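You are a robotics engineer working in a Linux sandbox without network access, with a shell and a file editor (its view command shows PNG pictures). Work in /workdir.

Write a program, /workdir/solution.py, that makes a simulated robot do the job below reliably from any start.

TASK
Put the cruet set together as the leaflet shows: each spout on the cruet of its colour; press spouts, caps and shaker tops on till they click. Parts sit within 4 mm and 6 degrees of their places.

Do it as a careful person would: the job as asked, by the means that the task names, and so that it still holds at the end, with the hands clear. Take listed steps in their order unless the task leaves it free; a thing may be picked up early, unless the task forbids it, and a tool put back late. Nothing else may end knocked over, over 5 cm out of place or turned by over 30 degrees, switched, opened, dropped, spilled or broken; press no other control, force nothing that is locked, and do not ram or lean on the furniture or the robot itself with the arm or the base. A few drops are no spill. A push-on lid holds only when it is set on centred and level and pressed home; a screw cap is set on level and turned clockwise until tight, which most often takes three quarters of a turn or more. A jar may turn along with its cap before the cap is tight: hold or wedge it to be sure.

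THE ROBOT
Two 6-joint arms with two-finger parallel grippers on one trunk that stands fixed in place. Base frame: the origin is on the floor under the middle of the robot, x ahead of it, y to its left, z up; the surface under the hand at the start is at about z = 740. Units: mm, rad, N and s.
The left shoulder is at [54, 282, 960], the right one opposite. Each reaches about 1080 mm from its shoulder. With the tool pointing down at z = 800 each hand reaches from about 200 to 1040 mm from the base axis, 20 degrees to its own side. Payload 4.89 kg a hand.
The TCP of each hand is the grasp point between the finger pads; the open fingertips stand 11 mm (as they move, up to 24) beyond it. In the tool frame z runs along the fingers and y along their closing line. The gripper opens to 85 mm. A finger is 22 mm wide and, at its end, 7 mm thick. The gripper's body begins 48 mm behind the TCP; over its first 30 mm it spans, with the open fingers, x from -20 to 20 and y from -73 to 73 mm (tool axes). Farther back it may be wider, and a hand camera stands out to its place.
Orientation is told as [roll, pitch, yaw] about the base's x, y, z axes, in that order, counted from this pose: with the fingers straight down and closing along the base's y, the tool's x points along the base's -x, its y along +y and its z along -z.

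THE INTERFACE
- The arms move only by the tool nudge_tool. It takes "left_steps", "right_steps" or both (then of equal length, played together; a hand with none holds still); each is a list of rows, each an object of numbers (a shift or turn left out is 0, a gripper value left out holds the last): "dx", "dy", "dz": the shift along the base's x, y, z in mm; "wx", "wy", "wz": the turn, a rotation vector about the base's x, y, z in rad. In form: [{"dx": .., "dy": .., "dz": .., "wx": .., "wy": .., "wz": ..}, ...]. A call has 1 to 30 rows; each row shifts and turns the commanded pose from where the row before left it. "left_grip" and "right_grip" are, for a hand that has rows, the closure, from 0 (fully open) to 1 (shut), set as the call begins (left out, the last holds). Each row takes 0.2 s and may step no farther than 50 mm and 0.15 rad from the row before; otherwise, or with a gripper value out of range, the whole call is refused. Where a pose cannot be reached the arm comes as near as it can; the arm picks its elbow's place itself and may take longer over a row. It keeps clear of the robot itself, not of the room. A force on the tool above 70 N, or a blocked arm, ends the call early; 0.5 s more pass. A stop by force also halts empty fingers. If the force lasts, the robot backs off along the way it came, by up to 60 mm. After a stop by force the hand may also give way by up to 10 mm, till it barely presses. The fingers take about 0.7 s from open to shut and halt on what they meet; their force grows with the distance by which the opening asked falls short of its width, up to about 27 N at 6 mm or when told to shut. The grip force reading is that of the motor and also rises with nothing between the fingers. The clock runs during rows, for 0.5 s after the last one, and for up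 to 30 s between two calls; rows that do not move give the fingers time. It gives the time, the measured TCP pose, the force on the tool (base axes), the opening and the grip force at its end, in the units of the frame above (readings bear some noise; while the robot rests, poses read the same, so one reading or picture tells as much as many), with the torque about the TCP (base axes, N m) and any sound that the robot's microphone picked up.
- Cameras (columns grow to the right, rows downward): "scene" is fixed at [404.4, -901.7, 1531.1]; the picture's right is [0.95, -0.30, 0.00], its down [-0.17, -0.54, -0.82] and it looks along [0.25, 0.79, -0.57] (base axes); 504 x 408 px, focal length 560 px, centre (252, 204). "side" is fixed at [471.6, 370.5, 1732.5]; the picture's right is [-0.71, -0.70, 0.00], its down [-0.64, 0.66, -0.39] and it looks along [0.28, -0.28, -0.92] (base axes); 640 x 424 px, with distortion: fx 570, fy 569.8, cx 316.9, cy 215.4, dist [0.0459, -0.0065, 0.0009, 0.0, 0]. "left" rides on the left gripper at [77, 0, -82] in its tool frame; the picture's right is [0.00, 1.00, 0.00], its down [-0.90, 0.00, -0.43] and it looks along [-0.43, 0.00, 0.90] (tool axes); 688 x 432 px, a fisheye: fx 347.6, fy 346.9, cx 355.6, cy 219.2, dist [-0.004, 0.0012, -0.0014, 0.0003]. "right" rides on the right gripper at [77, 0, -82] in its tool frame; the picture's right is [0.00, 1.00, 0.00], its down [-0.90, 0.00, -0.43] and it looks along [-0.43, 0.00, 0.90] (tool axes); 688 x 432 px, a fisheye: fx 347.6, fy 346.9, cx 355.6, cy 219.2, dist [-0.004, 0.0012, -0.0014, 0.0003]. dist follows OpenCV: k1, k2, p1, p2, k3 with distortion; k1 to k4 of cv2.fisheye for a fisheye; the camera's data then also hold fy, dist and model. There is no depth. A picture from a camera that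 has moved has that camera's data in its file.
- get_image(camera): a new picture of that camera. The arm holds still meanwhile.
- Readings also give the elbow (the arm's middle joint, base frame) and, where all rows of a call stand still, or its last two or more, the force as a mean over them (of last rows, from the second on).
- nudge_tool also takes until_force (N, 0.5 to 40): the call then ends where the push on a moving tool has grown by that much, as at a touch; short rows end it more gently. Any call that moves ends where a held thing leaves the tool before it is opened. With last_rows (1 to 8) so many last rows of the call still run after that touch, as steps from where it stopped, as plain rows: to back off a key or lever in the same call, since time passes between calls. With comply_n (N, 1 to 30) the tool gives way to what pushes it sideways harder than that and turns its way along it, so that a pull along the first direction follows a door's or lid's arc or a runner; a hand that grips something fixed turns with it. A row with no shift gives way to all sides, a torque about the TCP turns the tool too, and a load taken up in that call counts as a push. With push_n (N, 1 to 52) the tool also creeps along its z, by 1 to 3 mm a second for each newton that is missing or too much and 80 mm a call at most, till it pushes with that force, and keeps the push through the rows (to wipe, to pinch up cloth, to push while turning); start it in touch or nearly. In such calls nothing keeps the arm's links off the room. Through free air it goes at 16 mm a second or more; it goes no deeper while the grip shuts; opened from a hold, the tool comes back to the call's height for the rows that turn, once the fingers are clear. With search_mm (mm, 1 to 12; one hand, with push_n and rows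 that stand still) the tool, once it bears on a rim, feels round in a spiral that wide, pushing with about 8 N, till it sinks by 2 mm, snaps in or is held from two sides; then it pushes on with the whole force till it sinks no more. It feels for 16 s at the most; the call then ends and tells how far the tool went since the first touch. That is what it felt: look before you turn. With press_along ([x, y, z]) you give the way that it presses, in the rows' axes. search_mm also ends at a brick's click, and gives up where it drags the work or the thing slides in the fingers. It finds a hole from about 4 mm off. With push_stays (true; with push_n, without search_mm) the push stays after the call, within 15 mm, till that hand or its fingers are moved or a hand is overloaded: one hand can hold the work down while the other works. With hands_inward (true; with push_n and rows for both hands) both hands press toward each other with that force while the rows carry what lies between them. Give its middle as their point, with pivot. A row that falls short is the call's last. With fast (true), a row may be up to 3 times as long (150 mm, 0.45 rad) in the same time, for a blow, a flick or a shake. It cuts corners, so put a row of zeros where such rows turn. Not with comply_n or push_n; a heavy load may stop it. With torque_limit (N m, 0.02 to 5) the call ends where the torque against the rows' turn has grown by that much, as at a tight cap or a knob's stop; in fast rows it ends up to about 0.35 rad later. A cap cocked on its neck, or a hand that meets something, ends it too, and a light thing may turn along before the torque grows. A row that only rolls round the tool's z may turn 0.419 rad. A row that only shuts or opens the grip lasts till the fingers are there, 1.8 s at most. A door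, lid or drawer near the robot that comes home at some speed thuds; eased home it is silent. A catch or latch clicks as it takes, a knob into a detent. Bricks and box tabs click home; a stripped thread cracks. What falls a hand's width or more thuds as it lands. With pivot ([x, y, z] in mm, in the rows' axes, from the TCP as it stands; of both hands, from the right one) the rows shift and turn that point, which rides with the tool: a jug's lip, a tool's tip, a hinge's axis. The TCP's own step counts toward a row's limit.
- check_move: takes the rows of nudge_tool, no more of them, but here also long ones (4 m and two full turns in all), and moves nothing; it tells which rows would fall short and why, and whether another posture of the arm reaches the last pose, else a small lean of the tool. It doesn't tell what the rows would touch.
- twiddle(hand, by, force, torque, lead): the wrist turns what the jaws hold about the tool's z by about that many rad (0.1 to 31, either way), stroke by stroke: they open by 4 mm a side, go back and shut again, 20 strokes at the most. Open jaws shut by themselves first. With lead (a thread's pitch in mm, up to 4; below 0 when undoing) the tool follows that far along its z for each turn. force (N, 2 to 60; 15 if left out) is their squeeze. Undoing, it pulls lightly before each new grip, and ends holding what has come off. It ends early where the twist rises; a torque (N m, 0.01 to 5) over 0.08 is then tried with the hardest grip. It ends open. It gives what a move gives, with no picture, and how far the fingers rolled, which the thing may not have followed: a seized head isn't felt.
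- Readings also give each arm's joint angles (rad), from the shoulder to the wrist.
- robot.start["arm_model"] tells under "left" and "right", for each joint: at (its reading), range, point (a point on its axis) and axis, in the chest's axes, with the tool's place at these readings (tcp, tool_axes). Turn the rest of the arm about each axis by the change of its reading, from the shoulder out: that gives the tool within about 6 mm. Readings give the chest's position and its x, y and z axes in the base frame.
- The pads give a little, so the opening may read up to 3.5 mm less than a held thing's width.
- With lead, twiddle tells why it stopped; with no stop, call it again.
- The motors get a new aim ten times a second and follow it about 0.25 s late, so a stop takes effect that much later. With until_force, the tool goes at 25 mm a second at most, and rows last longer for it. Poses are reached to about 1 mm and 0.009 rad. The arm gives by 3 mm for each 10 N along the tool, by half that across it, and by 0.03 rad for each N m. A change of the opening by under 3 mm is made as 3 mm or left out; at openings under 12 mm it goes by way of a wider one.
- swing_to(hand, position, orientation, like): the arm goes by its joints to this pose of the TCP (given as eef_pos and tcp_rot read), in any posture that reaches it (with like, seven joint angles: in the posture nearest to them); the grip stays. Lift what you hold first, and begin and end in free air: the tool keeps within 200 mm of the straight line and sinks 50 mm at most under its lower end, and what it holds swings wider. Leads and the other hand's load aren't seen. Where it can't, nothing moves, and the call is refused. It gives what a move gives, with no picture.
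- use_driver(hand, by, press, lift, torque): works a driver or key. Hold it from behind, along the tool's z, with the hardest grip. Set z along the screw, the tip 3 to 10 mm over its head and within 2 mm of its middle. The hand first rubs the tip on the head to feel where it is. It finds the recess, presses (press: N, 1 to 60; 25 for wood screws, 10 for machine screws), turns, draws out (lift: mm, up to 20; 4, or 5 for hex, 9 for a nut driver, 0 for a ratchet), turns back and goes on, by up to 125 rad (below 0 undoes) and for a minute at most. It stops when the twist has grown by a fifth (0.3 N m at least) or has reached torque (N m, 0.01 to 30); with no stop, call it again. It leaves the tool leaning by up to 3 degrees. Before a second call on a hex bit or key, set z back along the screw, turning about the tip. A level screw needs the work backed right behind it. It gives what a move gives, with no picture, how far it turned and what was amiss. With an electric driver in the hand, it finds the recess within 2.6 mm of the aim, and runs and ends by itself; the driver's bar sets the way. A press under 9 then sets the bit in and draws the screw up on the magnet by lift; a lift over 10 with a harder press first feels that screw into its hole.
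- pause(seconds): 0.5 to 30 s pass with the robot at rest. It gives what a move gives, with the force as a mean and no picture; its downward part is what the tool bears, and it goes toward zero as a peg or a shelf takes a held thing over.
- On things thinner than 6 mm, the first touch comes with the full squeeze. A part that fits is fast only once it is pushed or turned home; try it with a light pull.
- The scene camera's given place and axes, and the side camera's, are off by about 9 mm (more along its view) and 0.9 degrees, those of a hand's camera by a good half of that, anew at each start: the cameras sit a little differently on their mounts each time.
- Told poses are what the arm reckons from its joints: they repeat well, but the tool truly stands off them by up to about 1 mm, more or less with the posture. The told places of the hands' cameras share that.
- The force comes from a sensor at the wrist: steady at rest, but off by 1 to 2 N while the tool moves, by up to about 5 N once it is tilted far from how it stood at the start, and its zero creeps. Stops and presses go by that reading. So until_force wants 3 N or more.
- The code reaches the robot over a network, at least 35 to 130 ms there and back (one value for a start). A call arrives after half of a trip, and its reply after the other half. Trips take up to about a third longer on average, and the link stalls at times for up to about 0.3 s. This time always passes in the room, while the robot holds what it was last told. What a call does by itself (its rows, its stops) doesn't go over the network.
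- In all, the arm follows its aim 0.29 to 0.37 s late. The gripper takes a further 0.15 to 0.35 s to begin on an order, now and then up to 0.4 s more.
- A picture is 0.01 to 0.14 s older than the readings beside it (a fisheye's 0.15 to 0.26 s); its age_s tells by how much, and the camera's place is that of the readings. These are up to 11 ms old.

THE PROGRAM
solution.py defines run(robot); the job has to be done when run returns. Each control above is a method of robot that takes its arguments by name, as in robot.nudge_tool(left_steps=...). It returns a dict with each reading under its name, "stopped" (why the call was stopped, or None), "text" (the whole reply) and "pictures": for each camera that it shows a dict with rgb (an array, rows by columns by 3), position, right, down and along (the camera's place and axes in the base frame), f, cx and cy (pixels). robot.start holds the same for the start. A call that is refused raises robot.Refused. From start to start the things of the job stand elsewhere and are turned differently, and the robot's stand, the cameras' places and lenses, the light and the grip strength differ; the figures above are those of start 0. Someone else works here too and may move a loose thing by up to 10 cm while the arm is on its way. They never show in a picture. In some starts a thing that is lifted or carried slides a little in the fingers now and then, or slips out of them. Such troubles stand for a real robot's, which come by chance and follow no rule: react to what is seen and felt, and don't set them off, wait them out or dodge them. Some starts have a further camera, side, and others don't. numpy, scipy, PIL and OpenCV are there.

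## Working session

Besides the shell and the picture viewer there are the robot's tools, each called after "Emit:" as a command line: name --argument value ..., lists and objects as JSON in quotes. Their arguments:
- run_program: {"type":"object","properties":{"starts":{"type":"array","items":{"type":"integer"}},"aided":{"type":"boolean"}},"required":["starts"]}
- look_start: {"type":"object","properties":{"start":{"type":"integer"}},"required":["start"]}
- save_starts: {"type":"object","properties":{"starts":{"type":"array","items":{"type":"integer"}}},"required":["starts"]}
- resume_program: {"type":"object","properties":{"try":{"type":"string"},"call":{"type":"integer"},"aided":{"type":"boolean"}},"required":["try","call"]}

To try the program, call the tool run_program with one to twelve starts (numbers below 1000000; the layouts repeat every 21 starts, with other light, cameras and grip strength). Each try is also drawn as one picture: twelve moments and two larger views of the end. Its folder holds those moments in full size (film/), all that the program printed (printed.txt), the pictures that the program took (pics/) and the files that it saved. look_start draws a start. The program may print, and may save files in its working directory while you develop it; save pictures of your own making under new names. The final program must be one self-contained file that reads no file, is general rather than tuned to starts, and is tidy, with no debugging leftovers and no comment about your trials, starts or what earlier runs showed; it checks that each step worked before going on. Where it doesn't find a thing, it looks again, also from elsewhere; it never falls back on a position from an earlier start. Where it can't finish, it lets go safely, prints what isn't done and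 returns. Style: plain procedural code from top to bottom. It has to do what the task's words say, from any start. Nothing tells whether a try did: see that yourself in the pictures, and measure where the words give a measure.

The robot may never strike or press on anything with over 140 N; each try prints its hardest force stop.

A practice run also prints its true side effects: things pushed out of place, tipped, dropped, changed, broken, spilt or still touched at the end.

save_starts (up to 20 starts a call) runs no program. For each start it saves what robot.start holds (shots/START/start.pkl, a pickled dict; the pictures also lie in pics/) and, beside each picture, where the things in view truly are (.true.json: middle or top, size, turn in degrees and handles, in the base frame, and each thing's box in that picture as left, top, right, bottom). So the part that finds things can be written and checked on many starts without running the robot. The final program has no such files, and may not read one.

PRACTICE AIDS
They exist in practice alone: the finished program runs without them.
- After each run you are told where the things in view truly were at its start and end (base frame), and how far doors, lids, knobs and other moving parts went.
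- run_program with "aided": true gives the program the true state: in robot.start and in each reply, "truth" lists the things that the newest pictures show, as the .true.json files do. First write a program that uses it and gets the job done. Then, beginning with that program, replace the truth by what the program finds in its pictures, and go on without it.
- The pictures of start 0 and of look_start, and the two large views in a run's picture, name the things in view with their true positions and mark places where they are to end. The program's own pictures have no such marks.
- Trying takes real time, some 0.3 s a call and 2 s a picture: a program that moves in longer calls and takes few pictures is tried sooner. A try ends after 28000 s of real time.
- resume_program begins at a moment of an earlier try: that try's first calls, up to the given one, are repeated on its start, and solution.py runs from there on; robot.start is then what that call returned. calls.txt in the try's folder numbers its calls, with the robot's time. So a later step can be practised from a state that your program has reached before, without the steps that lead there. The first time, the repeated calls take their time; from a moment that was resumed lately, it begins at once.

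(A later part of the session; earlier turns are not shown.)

```bash
cd /workdir && ls -la . src && wc -l src/*.py && cat build.py hooks.py
```

```text
.:
total 148
drwxr-xr-x  8 agent agent  4096 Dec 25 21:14 .
drwxr-xr-x 22 root  root   4096 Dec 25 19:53 ..
-rw-r--r--  1 agent agent   730 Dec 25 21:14 build.py
-rw-r--r--  1 agent agent  2748 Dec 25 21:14 dev.py
-rw-r--r--  1 agent agent   761 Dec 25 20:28 exp1.py
-rw-r--r--  1 agent agent  2887 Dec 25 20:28 exp2.py
-rw-r--r--  1 agent agent  6057 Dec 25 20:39 exp3.py
-rw-r--r--  1 agent agent  1499 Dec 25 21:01 exp4.py
-rw-r--r--  1 agent agent   176 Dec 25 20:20 he0.npy
-rw-r--r--  1 agent agent   176 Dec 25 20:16 he6.npy
-rw-r--r--  1 agent agent  1906 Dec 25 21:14 hooks.py
-rw-r--r--  1 agent agent  1187 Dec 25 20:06 kin.py
-rw-r--r--  1 agent agent  2011 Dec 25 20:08 lib0.py
-rw-r--r--  1 agent agent  1921 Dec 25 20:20 meas.py
-rw-r--r--  1 agent agent   513 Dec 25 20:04 mont.py
drwxr-xr-x  2 agent agent  4096 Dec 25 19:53 pics
-rw-r--r--  1 agent agent  1917 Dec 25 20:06 reach.py
-rw-r--r--  1 agent agent  1023 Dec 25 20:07 reach2.py
drwxr-xr-x 18 agent agent  4096 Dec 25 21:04 runs
drwxr-xr-x 22 agent agent  4096 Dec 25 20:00 shots
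-rw-r--r--  1 agent agent 28196 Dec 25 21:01 solution.py
drwxr-xr-x  2 agent agent  4096 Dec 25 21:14 src
drwxr-xr-x  3 agent agent  4096 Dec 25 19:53 start0
-rw-r--r--  1 agent agent  2149 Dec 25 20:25 t1.py
-rw-r--r--  1 agent agent  3059 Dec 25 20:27 t2.py
-rw-r--r--  1 agent agent   644 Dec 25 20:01 tr.py
drwxr-xr-x  2 agent agent  4096 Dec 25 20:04 v
-rw-r--r--  1 agent agent  2853 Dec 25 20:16 vis0.py

src:
total 68
drwxr-xr-x 2 agent agent  4096 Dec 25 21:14 .
drwxr-xr-x 8 agent agent  4096 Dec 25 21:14 ..
-rw-r--r-- 1 agent agent  6379 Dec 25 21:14 a_head.py
-rw-r--r-- 1 agent agent 15300 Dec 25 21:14 b_vision.py
-rw-r--r-- 1 agent agent  6265 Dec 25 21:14 c_motion.py
-rw-r--r-- 1 agent agent  8858 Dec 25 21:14 d_world.py
-rw-r--r-- 1 agent agent 15635 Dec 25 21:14 e_hands.py
  139 src/a_head.py
  292 src/b_vision.py
  146 src/c_motion.py
  160 src/d_world.py
  340 src/e_hands.py
 1077 total
import sys,glob,re
def source(dev):
    out=[];skip=False
    for f in sorted(glob.glob('/workdir/src/*.py')):
        for l in open(f):
            t=l.strip(); ind=l[:len(l)-len(l.lstrip())]
            if t=='#if dev': skip=not dev
            elif t=='#endif': skip=False
            elif skip: pass
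            elif t.startswith('#log-truth '): out+=[f'{ind}logtruth({t[11:]})\n']*dev
            elif t.startswith('#log '): out+=[f'{ind}log({t[5:]})\n']*dev
            else: out.append(l)
    return ''.join(out)
if __name__=='__main__':
    src=source(len(sys.argv)>1)
    for f in sys.argv[1:]: src+=open('/workdir/'+f).read()
    open('/workdir/solution.py','w').write(src.rstrip('\n')+'\n')
    compile(src,'s','exec')

# ---- DEV HOOKS
import pickle as _pk, time as _tm, copy as _cp
np.set_printoptions(precision=2,suppress=True,linewidth=250)
_LOG=open('log.txt','w'); _N={'v':0,'c':0}
def log(*a): print(re_.sub(r'np.float\d+\(([^)]*)\)',lambda m:'%.2f'%float(m[1]),' '.join(map(str,a))),file=_LOG,flush=True)
import re as re_
def _snap(): return {k:v for k,v in state.items() if k not in('robot','reply')}
_send=send
def send(rows,**o):
    ok=_send(rows,**o); r=state['reply']; h=state['hand']; _N['c']+=(len(rows)+29)//30
    extra=[l for l in r['text'].split('\n') if not l.startswith(('t:','left_','right_','chest','left joints','right joints','stops so far'))]
    ex=' | '.join(extra).replace("the force on the tool changed by as much as was asked; the commanded pose now lies on the row's line, as far along as the tool got",'TOUCH').replace(' (left hand)','')
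    d=np.sum(rows,0); o={k:round(v,2) if isinstance(v,float) else v for k,v in o.items()}
    log(f"  #{_N['c']} t={r['t']} n={len(rows)} d={np.round(d[:3],1)} {o if o else ''} p={r[h+'_eef_pos']} F={r[h+'_wrist_force']} w={r[h+'_gripper_width']} {ex}".replace(', ',','))
    return ok
_look=look
def look():
    v=_look(); _N['v']+=1; _N['c']+=1
    d={k:x for k,x in v.items() if k not in('image','rgb','clear')}; d['mount']=state['mount']; d['truth']=state['reply'].get('truth'); d['state']=_snap(); d['call']=_N['c']
    _pk.dump(d,open(f"v{_N['v']:03d}.pkl",'wb')); cv2.imwrite(f"v{_N['v']:03d}.png",v['rgb'][:,:,::-1])
    v['n']=_N['v']
    log(f"  #{_N['c']} VIEW {_N['v']}")
    return v
def logtruth(step):
    for t in state['reply'].get('truth',[]):
        if state['seated'] and np.linalg.norm(np.array(t['centre'])-middle_of(seated()[-1]))<9: log('   TRUTH',t['name'],t['centre'],t['yaw'],'tilt',t['tilt'])
def show(f): return f"{f['shape']} {f['place']} yaw {np.degrees(yaw_of(f['axes'])):.1f} score {f['score']:.2f} n {f.get('count')}"
```

```bash
cd /workdir && cat src/a_head.py src/b_vision.py
```

```text
"""Puts the cruet set together in the order of its leaflet, with one arm and that arm's hand camera."""
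import cv2
import numpy as np
from scipy.optimize import least_squares, linear_sum_assignment
from scipy.spatial.transform import Rotation

# Heights in the base frame (mm).
TABLE = 740.0
TRAY_FLOOR = TABLE + 4
STAND_FLOOR = TABLE + 12
STAND_RIM = TABLE + 46

# The leaflet's steps: shape, colour, the step whose part carries it (None: the stand), its foot there and its turn.
CELLS = {'brown': (-56, 28), 'black': (0, 28), 'blue': (56, 28), 'yellow': (-56, -28), 'white': (0, -28), 'red': (56, -28)}
SHAKERS, CRUETS = ('black', 'white'), ('brown', 'blue', 'yellow', 'red')
STEPS = ([dict(name=f'short divider {k + 1}', shape='short', on='stand', foot=(x, 0, 12), yaw=np.pi / 2)
          for k, x in enumerate((-28, 28))]
         + [dict(name='long divider', shape='long', on='stand', foot=(0, 0, 12))]
         + [dict(name=f'{c} bottle', shape='bottle', colour=c, on='stand', foot=(*CELLS[c], 12)) for c in SHAKERS]
         + [dict(name=f'{c} shaker top', shape='top', on=f'{c} bottle', foot=(0, 0, 76)) for c in SHAKERS]
         + [dict(name=f'{c} bottle', shape='bottle', colour=c, on='stand', foot=(*CELLS[c], 12)) for c in CRUETS]
         + [dict(name=f'{c} spout', shape='spout', colour=c, on=f'{c} bottle', foot=(0, 0, 76)) for c in CRUETS]
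         + [dict(name=f'{c} spout cap', shape='cap', on=f'{c} spout', foot=(0, 0, 22)) for c in CRUETS])
# Colours as the logarithms of red to green, of blue to green and of brightness to that of the whole picture.
COLOURS = {'black': (0, 0, -0.6), 'white': (0, 0, 0.65), 'brown': (0.33, -0.18, -0.45), 'red': (0.95, -0.06, -0.1),
           'yellow': (0.15, -0.9, 0.35), 'blue': (-0.4, 0.42, 0.1)}
# For each part: the fingertips' height over its foot, its width there, the opening to come with, how deep it goes in.
GRIPS = {'short': (21, 6, 22, 34), 'long': (21, 6, 22, 34), 'bottle': (67, 33.6, 47, 34),
         'top': (1.5, 35.7, 46, 12), 'spout': (1.5, 35.7, 46, 12), 'cap': (1.5, 16, 27, 10)}
LIDS = ('top', 'spout', 'cap')

# A shape is a stack of solids (foot, top, half length, half width, corner radius) over the middle of its foot.
SOLIDS = {
    'stand': [(0, 46, 93, 65, 0)],
    'tray': [(0, 12, 130, 150, 18)],
    'short': [(0, 34, 56, 3, 0)],
    'long': [(0, 34, 84, 3, 0)],
    'bottle': [(0, 61.5, 23, 23, 3), (61.5, 76, 16.6, 16.6, 16.6), (76, 87.8, 13.6, 13.6, 13.6)],
    'spout': [(0, 15.2, 17.8, 17.8, 17.8), (15.2, 22, 8, 8, 8), (22, 32, 3.7, 3.7, 3.7)],
    'top': [(0, 14.6, 18, 18, 18)],
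    'cap': [(0, 15, 8, 8, 8)],
}
HOLLOWS = {'stand': (12, 60, 81, 53, 0), 'tray': (4, 30, 126, 146, 14)}
# Further level lines (height, half length, half width, corner radius) that show on a shape.
LINES = {'stand': [(46, 81, 53, 0)], 'bottle': [(88, 10, 10, 10)], 'top': [(16, 16.6, 16.6, 16.6)],
         'cap': [(16, 7, 7, 7)]}
# The lines by which a shape is first spotted, and the turn after which it looks the same (0 if it is round).
MARKS = {'stand': [(46, 93, 65, 0), (46, 81, 53, 0)], 'tray': [(12, 130, 150, 18)], 'short': [(34, 56, 3, 0)],
         'long': [(34, 84, 3, 0)], 'bottle': [(88, 13.6, 13.6, 13.6), (88, 10, 10, 10)],
         'spout': [(15, 17.8, 17.8, 17.8)], 'top': [(15, 17.5, 17.5, 17.5)], 'cap': [(15, 7.7, 7.7, 7.7)]}
FACES = {'tray': [(5, 120, 140, 10), (5, 100, 120, 0)],
         'bottle': [(65, 20, 20, 4), (65, 18.5, 18.5, 8), (76.5, 15.3, 15.3, 15.3), (71, 17, 17, 17), (82, 14, 14, 14)],
         'spout': [(16, r, r, r) for r in (11, 13, 15)], 'top': [(16, r, r, r) for r in (5, 11, 14)],
         'cap': [(16, r, r, r) for r in (2, 5)]}
PERIOD = {'stand': np.pi, 'tray': np.pi, 'short': np.pi, 'long': np.pi, 'bottle': np.pi / 2,
          'spout': 0, 'top': 0, 'cap': 0}

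UP = np.array([0.0, 0.0, 1.0])
POINTING_DOWN = np.diag([-1.0, 1.0, -1.0])
CAMERA_PLACE = np.array([77.0, 0.0, -82.0])
CAMERA_AXES = Rotation.from_euler('xz', [-25.47, 90], degrees=True).as_matrix()

state = {}


def turn(vector):
    return Rotation.from_rotvec(vector).as_matrix()


def spin(yaw):
    return turn([0, 0, yaw])


def heading(yaw):
    return np.array([np.cos(yaw), np.sin(yaw), 0.0])


def yaw_of(axes):
    return np.arctan2(axes[1, 0], axes[0, 0])


def tool_axes(yaw, pitch=0.0, roll=0.0):
    return Rotation.from_euler('xyz', [roll, pitch, yaw]).as_matrix() @ POINTING_DOWN


def at_height(point, z):
    return np.array([point[0], point[1], z], float)


def apart(a, b):
    return np.hypot(a[0] - b[0], a[1] - b[1])


def fingertip(opening):
    """How far the fingertips stand beyond the TCP."""
    return np.interp(opening, [0, 9, 17, 34, 43, 51, 69, 85], [24, 24.6, 24.4, 23.3, 22.4, 20.8, 17, 11])



def hand_boxes(opening):
    """The fingers and their links as boxes in the tool frame: (x from, x to, y from, y to, z from, z to)."""
    gap, tip = opening / 2, fingertip(opening)
    boxes = [(-11.5, 11.5, gap - 0.3, gap + 8, tip - 39, tip + 0.3), (-14, 14, gap + 6, gap + 16, tip - 48, tip - 12),
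             (-20, 20, min(gap + 2, 22), gap + 40, -62, tip - 46)]
    return boxes + [(a, b, -d, -c, e, f) for a, b, c, d, e, f in boxes]


def thing(shape, place, axes, **more):
    return dict(shape=shape, place=np.array(place, float), axes=axes, **more)


def height_of(shape):
    return SOLIDS[shape][-1][1]


def middle_of(item):
    return item['place'] + item['axes'][:, 2] * height_of(item['shape']) / 2


def radius_of(shape):
    """The radius of a ball round the shape's middle that holds all of it."""
    _, _, a, b, corner = SOLIDS[shape][0]
    return np.hypot(np.hypot(a - corner, b - corner) + corner, height_of(shape) / 2)


def solid_distance(solid, points):
    foot, top, a, b, radius = solid
    dx, dy, z = np.abs(points[..., 0]) - a + radius, np.abs(points[..., 1]) - b + radius, points[..., 2]
    across = np.hypot(np.maximum(dx, 0), np.maximum(dy, 0)) + np.minimum(np.maximum(dx, dy), 0) - radius
    return np.maximum(across, np.maximum(foot - z, z - top))


def distance_to(item, points):
    """How far points lie outside a thing."""
    points = (points - item['place']) @ item['axes']
    distance = np.min([solid_distance(solid, points) for solid in SOLIDS[item['shape']]], axis=0)
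    if item['shape'] in HOLLOWS:
        distance = np.maximum(distance, -solid_distance(HOLLOWS[item['shape']], points))
    return distance

# ---------------------------------------------------------------- pictures

def make_view(picture, tcp, opening):
    """A hand camera's picture together with the pose of the tool that it was taken from."""
    told = np.array([picture['right'], picture['down'], picture['along']]).T
    view = dict(picture, tcp=np.array(tcp, float), tool=Rotation.from_matrix(told).as_matrix() @ CAMERA_AXES.T)
    view['image'] = cv2.GaussianBlur(picture['rgb'].astype(np.float32), (0, 0), 0.7)
    view['opening'] = opening
    return mounted(view, state['mount'])


def mounted(view, mount):
    """The view with the camera's shift and turn on its mount taken into account."""
    return dict(view, eye=view['tcp'] + view['tool'] @ (CAMERA_PLACE + CAMERA_AXES @ mount[:3]),
                axes=view['tool'] @ CAMERA_AXES @ turn(mount[3:]))


def project(view, points):
    seen = (points - view['eye']) @ view['axes']
    radius = np.hypot(seen[..., 0], seen[..., 1]) + 1e-9
    angle = np.arctan2(radius, seen[..., 2])
    scale = angle * np.polyval([*view['dist'][3::-1], 1], angle ** 2) / radius
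    return seen[..., :2] * scale[..., None] * [view['f'], view['fy']] + [view['cx'], view['cy']]


def sample(image, pixels):
    flat = pixels.reshape(-1, 2).astype(np.float32)
    grid = np.resize(flat, (len(flat) // 1000 + 1, 1000, 2))
    values = cv2.remap(image, grid, None, cv2.INTER_LINEAR)
    return values.reshape(-1, *image.shape[2:])[:len(flat)].reshape(*pixels.shape[:-1], *image.shape[2:])


def clear_mask(view):
    """1 where the picture shows the room, 0 on its border, outside the lens and on the robot's own fingers."""
    if 'clear' not in view:
        rows, columns = view['rgb'].shape[:2]
        mask = np.zeros((rows, columns), np.uint8)
        cv2.circle(mask, (int(view['cx']), int(view['cy'])), int(view['f'] * 1.02), 1, -1)
        mask[:4] = mask[-4:] = 0
        mask[:, :4] = mask[:, -4:] = 0
        for box in hand_boxes(view['opening']):
            corners = np.array([[x, y, z] for x in box[:2] for y in box[2:4] for z in box[4:]])
            pixels = project(view, view['tcp'] + corners @ view['tool'].T)
            cv2.fillConvexPoly(mask, cv2.convexHull(np.round(pixels).astype(np.int32)), 0)
        view['clear'] = mask.astype(np.float32)
    return view['clear']


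# ---------------------------------------------------------------- fitting shapes to edges

def ring(z, a, b, radius, step):
    """Points round a level rectangle with rounded corners, and the direction of the line at each."""
    pieces = []
    for k, (x, y) in enumerate(((a, b), (b, a), (a, b), (b, a))):
        quarter = spin(k * np.pi / 2).T
        if y > radius:
            points, ways = segment(np.array([x, radius - y, z]), np.array([x, y - radius, z]), step)
            pieces.append((points @ quarter, ways @ quarter))
        if radius > 0:
            count = max(4 if x == radius else 1, int(radius * np.pi / 2 / step))
            angles = (np.arange(count) + 0.5) * np.pi / 2 / count
            c, s = np.cos(angles), np.sin(angles)
            points = np.c_[x - radius + radius * c, y - radius + radius * s, 0 * c + z]
            pieces.append((points @ quarter, np.c_[-s, c, 0 * c] @ quarter))
    return joined(pieces)


def segment(p, q, step):
    length = np.linalg.norm(q - p)
    along = np.linspace(min(2.5, length / 3), length - min(2.5, length / 3), max(2, int(length / step)))
    way = (q - p) / length
    return p + along[:, None] * way, np.tile(way, (len(along), 1))


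def joined(pieces):
    return np.vstack([p for p, _ in pieces]), np.vstack([t for _, t in pieces])


def in_sight(view, item, points, others):
    """Which of these points on a thing are hidden neither by itself, nor by other things, nor by the fingers."""
    rays = (view['eye'] - points) / np.linalg.norm(view['eye'] - points, axis=1)[:, None]
    way = (points[:, None] + rays[:, None] * np.r_[1:12:1.5, 12:150:3.5][:, None]).astype(np.float32)
    keep = (sample(clear_mask(view), project(view, points)) > 0.99) & (distance_to(item, way).min(1) > -0.15)
    sight = (view['eye'] - middle_of(item)) / np.linalg.norm(view['eye'] - middle_of(item))
    for other in others:
        aside = np.linalg.norm(np.cross(middle_of(other) - middle_of(item), sight))
        if keep.any() and aside < radius_of(item['shape']) + radius_of(other['shape']):
            keep[keep] = distance_to(other, way[keep][:, 1:]).min(1) > 0.7
    return keep


def outline(view, item, others=(), step=2.0):
    """The edges of a thing that the view can show: points and directions in the thing's own frame."""
    eye = (view['eye'] - item['place']) @ item['axes']
    pieces = [ring(*line, step) for line in LINES.get(item['shape'], [])]
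    slant = np.hypot(*eye[:2]) / np.linalg.norm(eye)
    angles = np.linspace(0, 2 * np.pi, 180, endpoint=False) + 0.01
    normals = np.c_[np.cos(angles), np.sin(angles)]
    for foot, top, a, b, radius in SOLIDS[item['shape']]:
        pieces.append(ring(top, a, b, radius, step))
        if foot == 0:
            pieces.append(ring(foot, a, b, radius, step))
        wall = np.sign(normals) * [a - radius, b - radius] + radius * normals
        facing = ((eye[:2] - wall) * normals).sum(1) > 0
        if slant > 0.2:
            pieces += [segment(np.r_[xy, foot], np.r_[xy, top], step / slant)
                       for xy in wall[facing != np.roll(facing, 1)]]
    points, ways = joined(pieces)
    keep = in_sight(view, item, item['place'] + points @ item['axes'].T, others)
    return points[keep], ways[keep]


def pixels_and_normals(view, points, ways):
    pixels = project(view, points)
    along = project(view, points + 0.3 * ways) - pixels
    along /= np.linalg.norm(along, axis=-1, keepdims=True) + 1e-9
    return pixels, along[..., ::-1] * [1, -1]


def edge_strength(before, after):
    """From 0 to 1: how clear a step between two colours is."""
    step = np.linalg.norm(after - before, axis=-1) / (8 + 0.04 * np.linalg.norm(after + before, axis=-1))
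    return step / (1 + step)


def nearest_edges(view, points, ways, reach):
    """For each point of an outline the best edge within reach (pixels): its pixel, normal and strength."""
    pixels, normals = pixels_and_normals(view, points, ways)
    offsets = np.arange(-reach - 1, reach + 1.01, 0.5)
    line = pixels[:, None] + offsets[:, None] * normals[:, None]
    along = (normals[:, ::-1] * [1, -1])[:, None]
    profile = sum(sample(view['image'], line + k * along) for k in (-1.2, 0, 1.2)) / 3
    slope = np.linalg.norm(profile[:, 2:] - profile[:, :-2], axis=2)
    peaks = (slope[:, 1:-1] >= slope[:, :-2]) & (slope[:, 1:-1] >= slope[:, 2:])
    strength = edge_strength(profile[:, :-4], profile[:, 4:]) * peaks
    best = np.argmax(strength * np.exp(-(offsets[2:-2] / reach) ** 2), axis=1)
    each = np.arange(len(points))
    a, b, c = (slope[each, best + k] for k in range(3))
    shift = offsets[best + 2] + 0.5 * np.clip((a - c) / (2 * (a - 2 * b + c) - 1e-6), -0.5, 0.5)
    return pixels + shift[:, None] * normals, normals, strength[each, best]


def edge_score(view, item, points, ways, shifts=np.zeros(3), gap=1.0):
    """How well a thing's outline, or each shifted copy of it, lies on edges: on the whole and on its weakest side."""
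    pixels, normals = pixels_and_normals(view, item['place'] + shifts[..., None, :] + points @ item['axes'].T,
                                         ways @ item['axes'].T)
    along = normals[..., ::-1] * [1, -1]
    image = view['image']
    across = edge_strength(sample(image, pixels - gap * normals), sample(image, pixels + gap * normals))
    grain = edge_strength(sample(image, pixels - gap * along), sample(image, pixels + gap * along))
    scores = (across - grain) * sample(clear_mask(view), pixels)
    x, y = (points[:, :2] / SOLIDS[item['shape']][0][2:4]).T
    sides = np.argmax([x, -x, 0.99 * y, -0.99 * y], axis=0)
    means = [scores[..., sides == k].mean(-1) for k in range(4) if (sides == k).sum() >= 4]
    return 0.6 * scores.mean(-1) + 0.4 * np.min(means + [scores.mean(-1)], axis=0)


def fit(view, item, spread, others=(), frame=np.eye(3)):
    """Lays a thing onto the picture's edges. spread: how far it may shift along and turn about the frame's axes."""
    spread = np.array(spread, float)
    free = spread > 0
    pivot = item.get('pivot', middle_of(item))

    def posed(x):
        change = np.zeros(6)
        change[free] = x * spread[free]
        rotation = turn(frame @ change[3:])
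        return pivot + frame @ change[:3] + rotation @ (item['place'] - pivot), rotation @ item['axes']

    points, ways = outline(view, item, others)
    if len(points) < 12:
        return dict(item, score=0.0, count=len(points))
    x = np.zeros(free.sum())
    for reach in (4, 2.5, 1.5):
        p, r = posed(x)
        edges, normals, strength = nearest_edges(view, p + points @ r.T, ways @ r.T, reach)

        def misses(y):
            q, s = posed(y)
            return ((project(view, q + points @ s.T) - edges) * normals).sum(1)
        now = misses(x)
        slopes = np.array([misses(x + 1e-3 * e) - now for e in np.eye(len(x))]).T / 1e-3
        for _ in range(4):
            weights = strength ** 2 / (1 + (now / (0.3 * reach)) ** 2)
            change = -np.linalg.solve(slopes.T * weights @ slopes + np.eye(len(x)), slopes.T * weights @ now + x)
            x, now = x + change, now + slopes @ change
    found = dict(item, place=posed(x)[0], axes=posed(x)[1], count=len(points))
    return dict(found, score=float(edge_score(view, found, points, ways)))


def search(view, item, radius, step, yaws=(0.0,), others=(), stretch=1):
    """The pose near this one, shifted and turned on the level, whose outline lies best on the edges."""
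    grid = np.arange(-int(stretch * radius / step), int(stretch * radius / step) + 1) * step
    shifts = np.array([[x, y, 0] for x in grid for y in grid if np.hypot(x / stretch, y) <= radius + 1e-6])
    shifts = shifts @ spin(yaw_of(item['axes'])).T
    gap = max(1.0, 0.7 * step * view['f'] / np.linalg.norm(view['eye'] - item['place']))
    best = dict(item, score=-1.0)
    for yaw in yaws:
        turned = dict(item, place=middle_of(item) + spin(yaw) @ (item['place'] - middle_of(item)),
                      axes=spin(yaw) @ item['axes'])
        points, ways = outline(view, turned, others, step=5.0 if item['shape'] in HOLLOWS else 2.5)
        if len(points) >= 10:
            scores = edge_score(view, turned, points, ways, shifts, gap)
            if scores.max() > best['score']:
                best = dict(turned, place=turned['place'] + shifts[scores.argmax()], score=scores.max())
    return best


def measure(view, item, radius=2, others=(), yaws=(0.0,)):
    """Finds a thing again within the radius of where it was, at the same height."""
    found = search(view, item, radius, 1.0 if radius < 8 else 2.0, yaws, others)
    return fit(view, found, [2, 2, 0, 0, 0, 0.05 if PERIOD[item['shape']] else 0], others)


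def fit_mount(views, stand):
    """The camera's shift and turn on its mount, from views of the stand. Also gives the median miss in pixels."""
    x = np.r_[state['mount'], np.zeros(4)]
    spread = np.r_[4, 4, 8, 0.01, 0.01, 0.01, 30, 30, 0.5, 0.3]

    def posed(y, lift=0):
        return dict(stand, place=stand['place'] + y[6:9] + lift * UP, axes=spin(y[9]) @ stand['axes'])

    def misses(y):
        p, r = posed(y)['place'], posed(y)['axes']
        return np.concatenate([((project(mounted(view, y[:6]), p + points @ r.T) - edges) * normals).sum(1) * strength
                               for view, (points, edges, normals, strength) in zip(views, outlines)] + [y / spread])

    for lifts, radius, yaws in ((np.arange(-16, 17, 4), 16, (-0.03, 0, 0.03)), ([0], 4, [0])):
        outlines = []
        for view in views:
            view = mounted(view, x[:6])
            own = max((search(view, posed(x, lift), radius, 2, yaws) for lift in lifts), key=lambda t: t['score'])
            own = fit(view, own, [5, 5, 5, 0.01, 0.01, 0.05])
            points, ways = outline(view, own)
            edges = nearest_edges(view, own['place'] + points @ own['axes'].T, ways @ own['axes'].T, 1.5)
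            outlines.append((points, *edges))
        for scale in (5, 0.5):
            x = least_squares(misses, x, x_scale=spread, loss='soft_l1', f_scale=scale).x
    return x[:6], posed(x), np.median(np.abs(misses(x)))


# ---------------------------------------------------------------- spotting things

def spot(view, shape, centre, half, count, within=None):
    """The likeliest poses of an upright shape on the level of the centre and up to half (mm) to its sides."""
    step = 2.5 if shape in HOLLOWS else 1.5
    size = cv2.getOptimalDFTSize(int(2 * (half + radius_of(shape)) / step))
    grid = (np.arange(size) - size // 2) * step
    level = centre + np.dstack([*np.meshgrid(grid, grid), np.zeros((size, size))])
    pixels = project(view, level + MARKS[shape][0][0] * UP)
    image = sample(view['image'], pixels)
    slopes = [cv2.Sobel(image, cv2.CV_32F, *order, scale=0.25) for order in ((1, 0), (0, 1))]
    doubled = ((slopes[0] + 1j * slopes[1]) ** 2).sum(2)
    contrast = np.sqrt(np.abs(doubled)) + 1e-3
    strength = contrast / (contrast + 8 + 0.08 * np.linalg.norm(image, axis=2))
    clear = cv2.erode(sample(clear_mask(view), pixels), np.ones((3, 3), np.uint8))
    spectrum = np.fft.fft2(doubled / contrast ** 2 * strength * clear)
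    points, ways = joined([ring(*line, step / 2) for line in MARKS[shape]])
    _, a, b, corner = MARKS[shape][0]
    yaws = [0.0] if a == corner else np.arange(0, np.pi, 1.6 * step / max(a, b))
    best, turns = np.full((size, size), -1.0), np.zeros((size, size))
    for yaw in yaws:
        cells = np.round(points @ spin(yaw).T / step).astype(int) % size
        pattern = np.zeros((size, size), np.complex64)
        np.add.at(pattern, (cells[:, 1], cells[:, 0]), -((ways[:, 0] + 1j * ways[:, 1]) * np.exp(1j * yaw)) ** 2)
        scores = np.fft.ifft2(spectrum * np.conj(np.fft.fft2(pattern))).real / len(points)
        turns[scores > best] = yaw
        best = np.maximum(best, scores)
    best[np.abs(level - centre).max(2) > half] = -1
    if within:
        best[solid_distance(HOLLOWS['tray'], (level + 9 * UP - within['place']) @ within['axes']) > -5] = -1
    found = []
    for _ in range(count):
        cell = np.unravel_index(best.argmax(), best.shape)
        found.append(thing(shape, level[cell], spin(turns[cell]), score=best[cell]))
        best[(np.abs((level - level[cell]) @ found[-1]['axes']) < [max(14, 0.8 * a), max(8, 0.8 * b), 1]).all(2)] = -1
    return found


def shade_of(view, item, others=()):
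    """The colour of a thing's upper faces, which mirror the room least, or None if too little of them shows."""
    points = item['place'] + joined([ring(*line, 3) for line in FACES[item['shape']]])[0] @ item['axes'].T
    points = points[in_sight(view, item, points, others)]
    if len(points) < 8:
        return None
    red, green, blue = colour = np.median(sample(view['image'], project(view, points)), axis=0) + 1
    return np.log([red / green, blue / green, colour.mean() / (np.median(view['image'].mean(2)) + 1)])


def shade_gap(shade, colour):
    return np.linalg.norm((shade - COLOURS[colour]) * [1, 1, 0.4])
```

```bash
cd /workdir && cat src/c_motion.py src/d_world.py
```

```text
# ---------------------------------------------------------------- moving

def reading(name):
    return np.array(state['reply'][f"{state['hand']}_{name}"], float)


def opening():
    return float(reading('gripper_width'))


def measured_pose():
    return reading('eef_pos'), Rotation.from_euler('xyz', reading('tcp_rot')).as_matrix() @ POINTING_DOWN


def posture(place, axes):
    """For a tool pose: how far the wrist is from the shoulder, the last joint's angle, and the arm's heading."""
    side = 1 if state['hand'] == 'left' else -1
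    wrist = place - 242 * axes[:, 2] - state['shoulder']
    bearing = np.arctan2(wrist[1], wrist[0]) + side * np.arcsin(min(1.0, 134 / np.hypot(*wrist[:2])))
    link = np.cross(axes[:, 2], heading(bearing + np.pi / 2))
    link /= np.linalg.norm(link)
    wrist = wrist - 100 * link
    roll = np.arctan2(np.cross(link, axes[:, 0]) @ axes[:, 2], -link @ axes[:, 0])
    return np.hypot(wrist @ heading(bearing), wrist[2]), roll, bearing


def reachable(place, axes, farthest=802):
    distance, roll, _ = posture(place, axes)
    return 150 < distance < farthest and abs(roll) < 2.9


def bearing_at(place):
    """The tool's yaw at which, pointing down at this place, the last joint is in the middle of its range."""
    return posture(at_height(place, 900), POINTING_DOWN)[2]


def send(rows, **options):
    """Plays rows of (shift, turn) and keeps track of the commanded pose. Tells whether all of them ran."""
    hand = state['hand']
    for first in range(0, len(rows), 30):
        part = rows[first:first + 30]
        steps = [dict(zip(('dx', 'dy', 'dz', 'wx', 'wy', 'wz'), map(float, row))) for row in part]
        state['reply'] = state['robot'].nudge_tool(**{f'{hand}_steps': steps}, **options)
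        if state['reply']['stopped'] or 'out of reach' in state['reply']['text']:
            state['place'], state['axes'] = measured_pose()
            return False
        for row in part:
            state['place'], state['axes'] = state['place'] + row[:3], turn(row[3:]) @ state['axes']
    return True


def angles_of(place, axes):
    """The tool's roll, pitch and yaw, with the yaw counted so that the last joint stays within its range."""
    roll, pitch, yaw = Rotation.from_matrix(axes @ POINTING_DOWN).as_euler('xyz')
    middle = sum(posture(place, axes)[1:])
    return np.array([roll, pitch, middle + (yaw - middle + np.pi) % (2 * np.pi) - np.pi])


def drawn_in(place, axes):
    """The place itself, or the nearest one toward the shoulder that the arm reaches with these axes."""
    inward = at_height(state['shoulder'] - place, 0) / apart(state['shoulder'], place)
    while posture(place, axes)[0] > 810 and apart(state['shoulder'], place) > 400:
        place = place + 3 * inward
    return place


def rows_through(poses, step=45.0):
    """Rows that take the tool from its commanded pose through these poses in straight lines."""
    rows = []
    place, axes = state['place'], state['axes']
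    for goal, goal_axes in poses:
        start, first, last = place, angles_of(place, axes), angles_of(goal, goal_axes)
        count = int(max(np.linalg.norm(goal - start) / step, np.linalg.norm(last - first) / 0.125)) + 1
        for s in np.arange(1, count + 1) / count:
            r = tool_axes(*(first + s * (last - first))[::-1])
            p = goal if s == 1 else drawn_in(start + s * (goal - start), r)
            row = np.r_[p - place, Rotation.from_matrix(r @ axes.T).as_rotvec()]
            pieces = int(max(np.linalg.norm(row[:3]) / 49, np.linalg.norm(row[3:]) / 0.148)) + 1
            rows += [row / pieces] * pieces
            place, axes = p, r
    return rows


def move(*poses, step=45.0, still=0, **options):
    """Moves through the poses and rests there for some rows. Tells whether it arrived."""
    arrived = send(rows_through(poses, step) + [np.zeros(6)] * still, **options)
    if arrived and still >= 2:
        place, axes = measured_pose()
        state['place'] = state['place'] + 0.4 * (place - state['place'])
        state['axes'] = turn(0.3 * Rotation.from_matrix(axes @ state['axes'].T).as_rotvec()) @ state['axes']
    return arrived


def shift(by, **options):
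    return move((state['place'] + by, state['axes']), **options)


def grip(width):
    """The option that sets the fingers to this opening as a move begins."""
    return {f"{state['hand']}_grip": float(np.clip(1 - width / 85.2, 0, 1))}


def set_opening(width):
    send([np.zeros(6)], **grip(width))


def look():
    """A picture from the hand camera. The arm has to be at rest."""
    picture = state['robot'].get_image(camera=state['hand'])['pictures'][state['hand']]
    return make_view(picture, reading('eef_pos'), opening())


def take_hand(hand):
    state['hand'] = hand
    model = state['robot'].start['arm_model'][hand]
    state['shoulder'] = np.array(state['robot'].start['chest position']) + model['point'][0]
    state['place'], state['axes'] = measured_pose()



def clear_height():
    """The TCP's height at which the fingers and what they hold pass over everything."""
    top = max([TRAY_FLOOR + height_of('bottle')] + [part['place'][2] + height_of(part['shape']) for part in seated()])
    held = state['held']
    return top + 16 + (max(26, -(state['axes'] @ held['place'])[2]) if held else 28)


def travel(place, axes, height, **options):
    """Goes up to this height, over to the place and down to it."""
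    start, start_axes = state['place'], state['axes']
    over = drawn_in(at_height(place, max(height, place[2])), axes)
    poses = [(over, axes)] + [(place, axes)] * bool(np.linalg.norm(over - place) > 1)
    if start[2] < height - 1:
        poses.insert(0, (drawn_in(at_height(start, height), start_axes), start_axes))
    return move(*poses, **options)


def look_at(target, distance, yaw=0.0, pitch=0.15):
    """A picture of the target from this far off, or from as near as the arm gets. yaw is counted from the arm's."""
    axes = tool_axes(bearing_at(target) + yaw, pitch)
    place = target - axes @ (CAMERA_PLACE + distance * np.array([-0.31, 0, 0.95]))
    height = clear_height()
    travel(drawn_in(at_height(place, max(place[2], height)), axes), axes, height, still=3,
           **({} if state['held'] else grip(85.2)))
    return look()


# ---------------------------------------------------------------- what is where

def seated(stand=None):
    """The parts that are in the stand, in the base frame."""
    stand = stand or state['stand']
    return [dict(part, place=stand['place'] + stand['axes'] @ part['place'], axes=stand['axes'] @ part['axes'])
            for part in state['seated']]


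def known(but=None):
    """All known things but this one."""
    items = [state['stand'], *state['trays'].values(), *seated(), *state['loose']]
    return [item for item in items
            if not but or item['shape'] != but['shape'] or apart(item['place'], but['place']) > 12]


def tray_under(place):
    return next((tray for tray in state['trays'].values() if solid_distance(
        SOLIDS['tray'][0], (at_height(place, TRAY_FLOOR) - tray['place']) @ tray['axes']) < 0), None)


def on_floor(place):
    """The point of the table or of a tray under this place."""
    return at_height(place, state['stand']['place'][2] + (TRAY_FLOOR - TABLE) * bool(tray_under(place)))


def find_stand(robot):
    """Finds the stand, beginning where the scene camera is aimed, and measures the hand camera's mount on it."""
    scene = robot.start['pictures']['scene']
    eye, along = np.array(scene['position'], float), np.array(scene['along'], float)
    aim = eye + along * (TABLE - eye[2]) / along[2]
    for aside, yaw in ((0, 0), (0, 1.2), (250, 0), (-250, 0), (500, 0), (-500, 0)):
        centre = aim + aside * heading(bearing_at(aim) + np.pi / 2)
        view = look_at(centre, 450, yaw)
        guesses = [search(view, dict(guess, place=guess['place'] + lift * UP), 10, 2, (-0.03, 0, 0.03))
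                   for guess in spot(view, 'stand', centre, 330, 4) for lift in (-12, 0, 12)]
        stand = max((fit(view, guess, [5, 5, 5, 0, 0, 0.05]) for guess in guesses), key=lambda item: item['score'])
        #log 'guess', show(stand)
        if stand['score'] < 0.25:
            continue
        stand['place'] = at_height(stand['place'], TABLE)
        views = [look_at(stand['place'] + 40 * UP, 205, yaw, pitch)
                 for yaw, pitch in ((-1.8, 0), (-0.6, -0.35), (0, 0.1), (0.6, 0.35), (1.8, 0))]
        mount, stand, miss = fit_mount(views, stand)
        worst = min(measure(mounted(view, mount), stand)['score'] for view in views)
        #log 'mount', mount[:3], np.degrees(mount[3:]), show(stand), miss, worst
        if miss < 0.3 and worst > 0.3:
            state['mount'], state['stand'] = mount, stand
            return True
    return False


def follow_stand(view, hiding=()):
    """Measures the stand in this view. If it is not where it was, looks for it from farther off."""
    old = state['stand']
    stand = measure(view, old, 6, seated() + state['loose'] + list(hiding), (-0.02, 0, 0.02))
    #log 'stand', show(stand), stand['place'] - old['place']
    for yaw in (0, 1.0, -1.0):
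        if stand['score'] > 0.28:
            break
        view = look_at(old['place'], 330, yaw)
        guesses = [dict(guess, axes=guess['axes'] @ spin(np.pi * (guess['axes'][:, 0] @ old['axes'][:, 0] < 0)))
                   for guess in spot(view, 'stand', old['place'], 150, 5)]
        stand = max((measure(view, guess, 5, seated(guess) + in_hand(view), (-0.02, 0, 0.02))
                     for guess in guesses + [old]), key=lambda item: item['score'])
        #log 'stand again', show(stand), stand['place'] - old['place']
    if stand['score'] > 0.28:
        state['stand'] = stand
    return stand['score'] > 0.28


def find_trays():
    """Finds the grey and the teal tray beside the stand."""
    centre = state['stand']['place']
    trays = {}
    for yaw, pitch in ((0, 0.15), (0.6, 0), (-0.6, 0), (1.5, 0.2)):
        view = look_at(centre, 480, yaw, pitch)
        guesses = [measure(view, guess, 8, yaws=(-0.02, 0, 0.02)) for guess in spot(view, 'tray', centre, 450, 8)]
        for tray in sorted(guesses, key=lambda item: -item['score']):
            shade = shade_of(view, tray)
            #log 'tray?', show(tray), shade
            if (shade is not None and tray['score'] > 0.25 and apart(tray['place'], centre) > 190
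                    and all(apart(tray['place'], other['place']) > 300 for other in trays.values())):
                trays.setdefault('teal' if shade[0] < -0.15 and shade[1] < 0.1 else 'grey', tray)
        if len(trays) == 2:
            break
    state['trays'].update(trays)


def still_wanted(shape):
    done = [part['name'] for part in state['seated']]
    return [step for step in STEPS if step['shape'] == shape and step['name'] not in done]


def candidates(views, shape, centre, others):
    """Upright things of this shape near the centre that show at the same place in both views, the best first."""
    found = []
    yaws = np.arange(0, np.pi / 2, 0.13) if shape == 'bottle' else [0.0]
    tray = tray_under(centre) if shape in ('short', 'long') else None
    for view in views:
        for guess in spot(view, shape, on_floor(centre), 200, len(still_wanted(shape)) + 5, tray):
            guess = measure(view, dict(guess, place=on_floor(guess['place'])), 3, others, yaws)
            if shape in ('short', 'long'):
                guess = measure(view, search(view, guess, 1, 1, others=others, stretch=45), 1, others)
            fits = [fit(each, guess, [0.7, 0.7, 0, 0, 0, 0.01 * bool(PERIOD[shape])], others) for each in views]
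            scores = [each['score'] for each in fits if each['count'] >= 12]
            shades = [shade_of(each, guess, others) for each in views if shape in FACES]
            shades = [shade for shade in shades if shade is not None]
            if scores and (shades or shape not in FACES):
                score = min(scores) if len(scores) == 2 else scores[0] - 0.12
                found.append(dict(guess, score=score, shade=np.mean(shades, axis=0) if shades else None))
    return sorted(found, key=lambda item: -item['score'])


def survey(centre, shapes, yaw=0.0):
    """Looks at the surroundings of a place from two sides and notes the loose parts of these shapes there."""
    views = [look_at(centre, 310, yaw, 0.05), look_at(centre, 310, yaw + 0.9, 0.3)]
    for name, tray in state['trays'].items():
        tray = max((measure(view, tray, 8, state['loose'], (-0.03, 0, 0.03)) for view in views),
                   key=lambda item: item['score'])
        if tray['score'] > 0.25 and apart(tray['place'], centre) < 150:
            state['trays'][name] = tray
    for shape in [shape for shape in shapes if still_wanted(shape)]:
        old = [part for part in state['loose'] if part['shape'] == shape]
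        state['loose'] = [part for part in state['loose'] if part['shape'] != shape]
        parts = []
        for part in candidates(views, shape, centre, known()):
            free = all(distance_to(other, middle_of(part)) > SOLIDS[shape][0][3] - 2
                       for other in known() + parts if other['shape'] != 'tray')
            grey = shape in ('top', 'cap') and np.hypot(*part['shade'][:2]) < 0.3
            #log '  cand', show(part), part['shade'], free
            if part['score'] > 0.17 and free and (grey or shape not in ('top', 'cap')):
                parts.append(part)
        parts += [part for part in old if apart(part['place'], centre) > 170
                  and all(apart(part['place'], other['place']) > 15 for other in parts)]
        colours = [step.get('colour') for step in still_wanted(shape)]
        costs = np.array([[(shade_gap(part['shade'], colour) ** 2 if colour else 0) - 0.3 * part['score']
                           for colour in colours] for part in parts]).reshape(-1, len(colours))
        for k, c in zip(*linear_sum_assignment(np.minimum(costs, 0.4))):
            if costs[k, c] < 0.4:
                state['loose'].append(dict(parts[k], colour=colours[c]))
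                #log 'LOOSE', colours[c], show(parts[k]), parts[k]['shade']


def loose_part(step):
    """A loose part for this step: a known one, else one that is found by looking round."""
    shapes = ('bottle', 'spout') if step['shape'] in ('bottle', 'spout') else ('long', 'short', 'top', 'cap')
    home = state['trays'].get('teal' if 'bottle' in shapes else 'grey')
    stand = state['stand']['place']
    places = [state.pop('last seen')] if 'last seen' in state else []
    places += [home['place']] if home else []
    places += [stand] + [stand + reach * heading(bearing_at(stand) + side * np.pi / 2)
                         for reach in (200, 400) for side in (1, -1)]
    for tries, place in enumerate(places + [None]):
        parts = [part for part in state['loose'] if (part['shape'], part['colour']) == (step['shape'], step.get('colour'))]
        if parts or place is None:
            return min(parts, key=lambda part: apart(part['place'], state['shoulder']), default=None)
        survey(place, shapes, -0.5 * (tries % 3))
```

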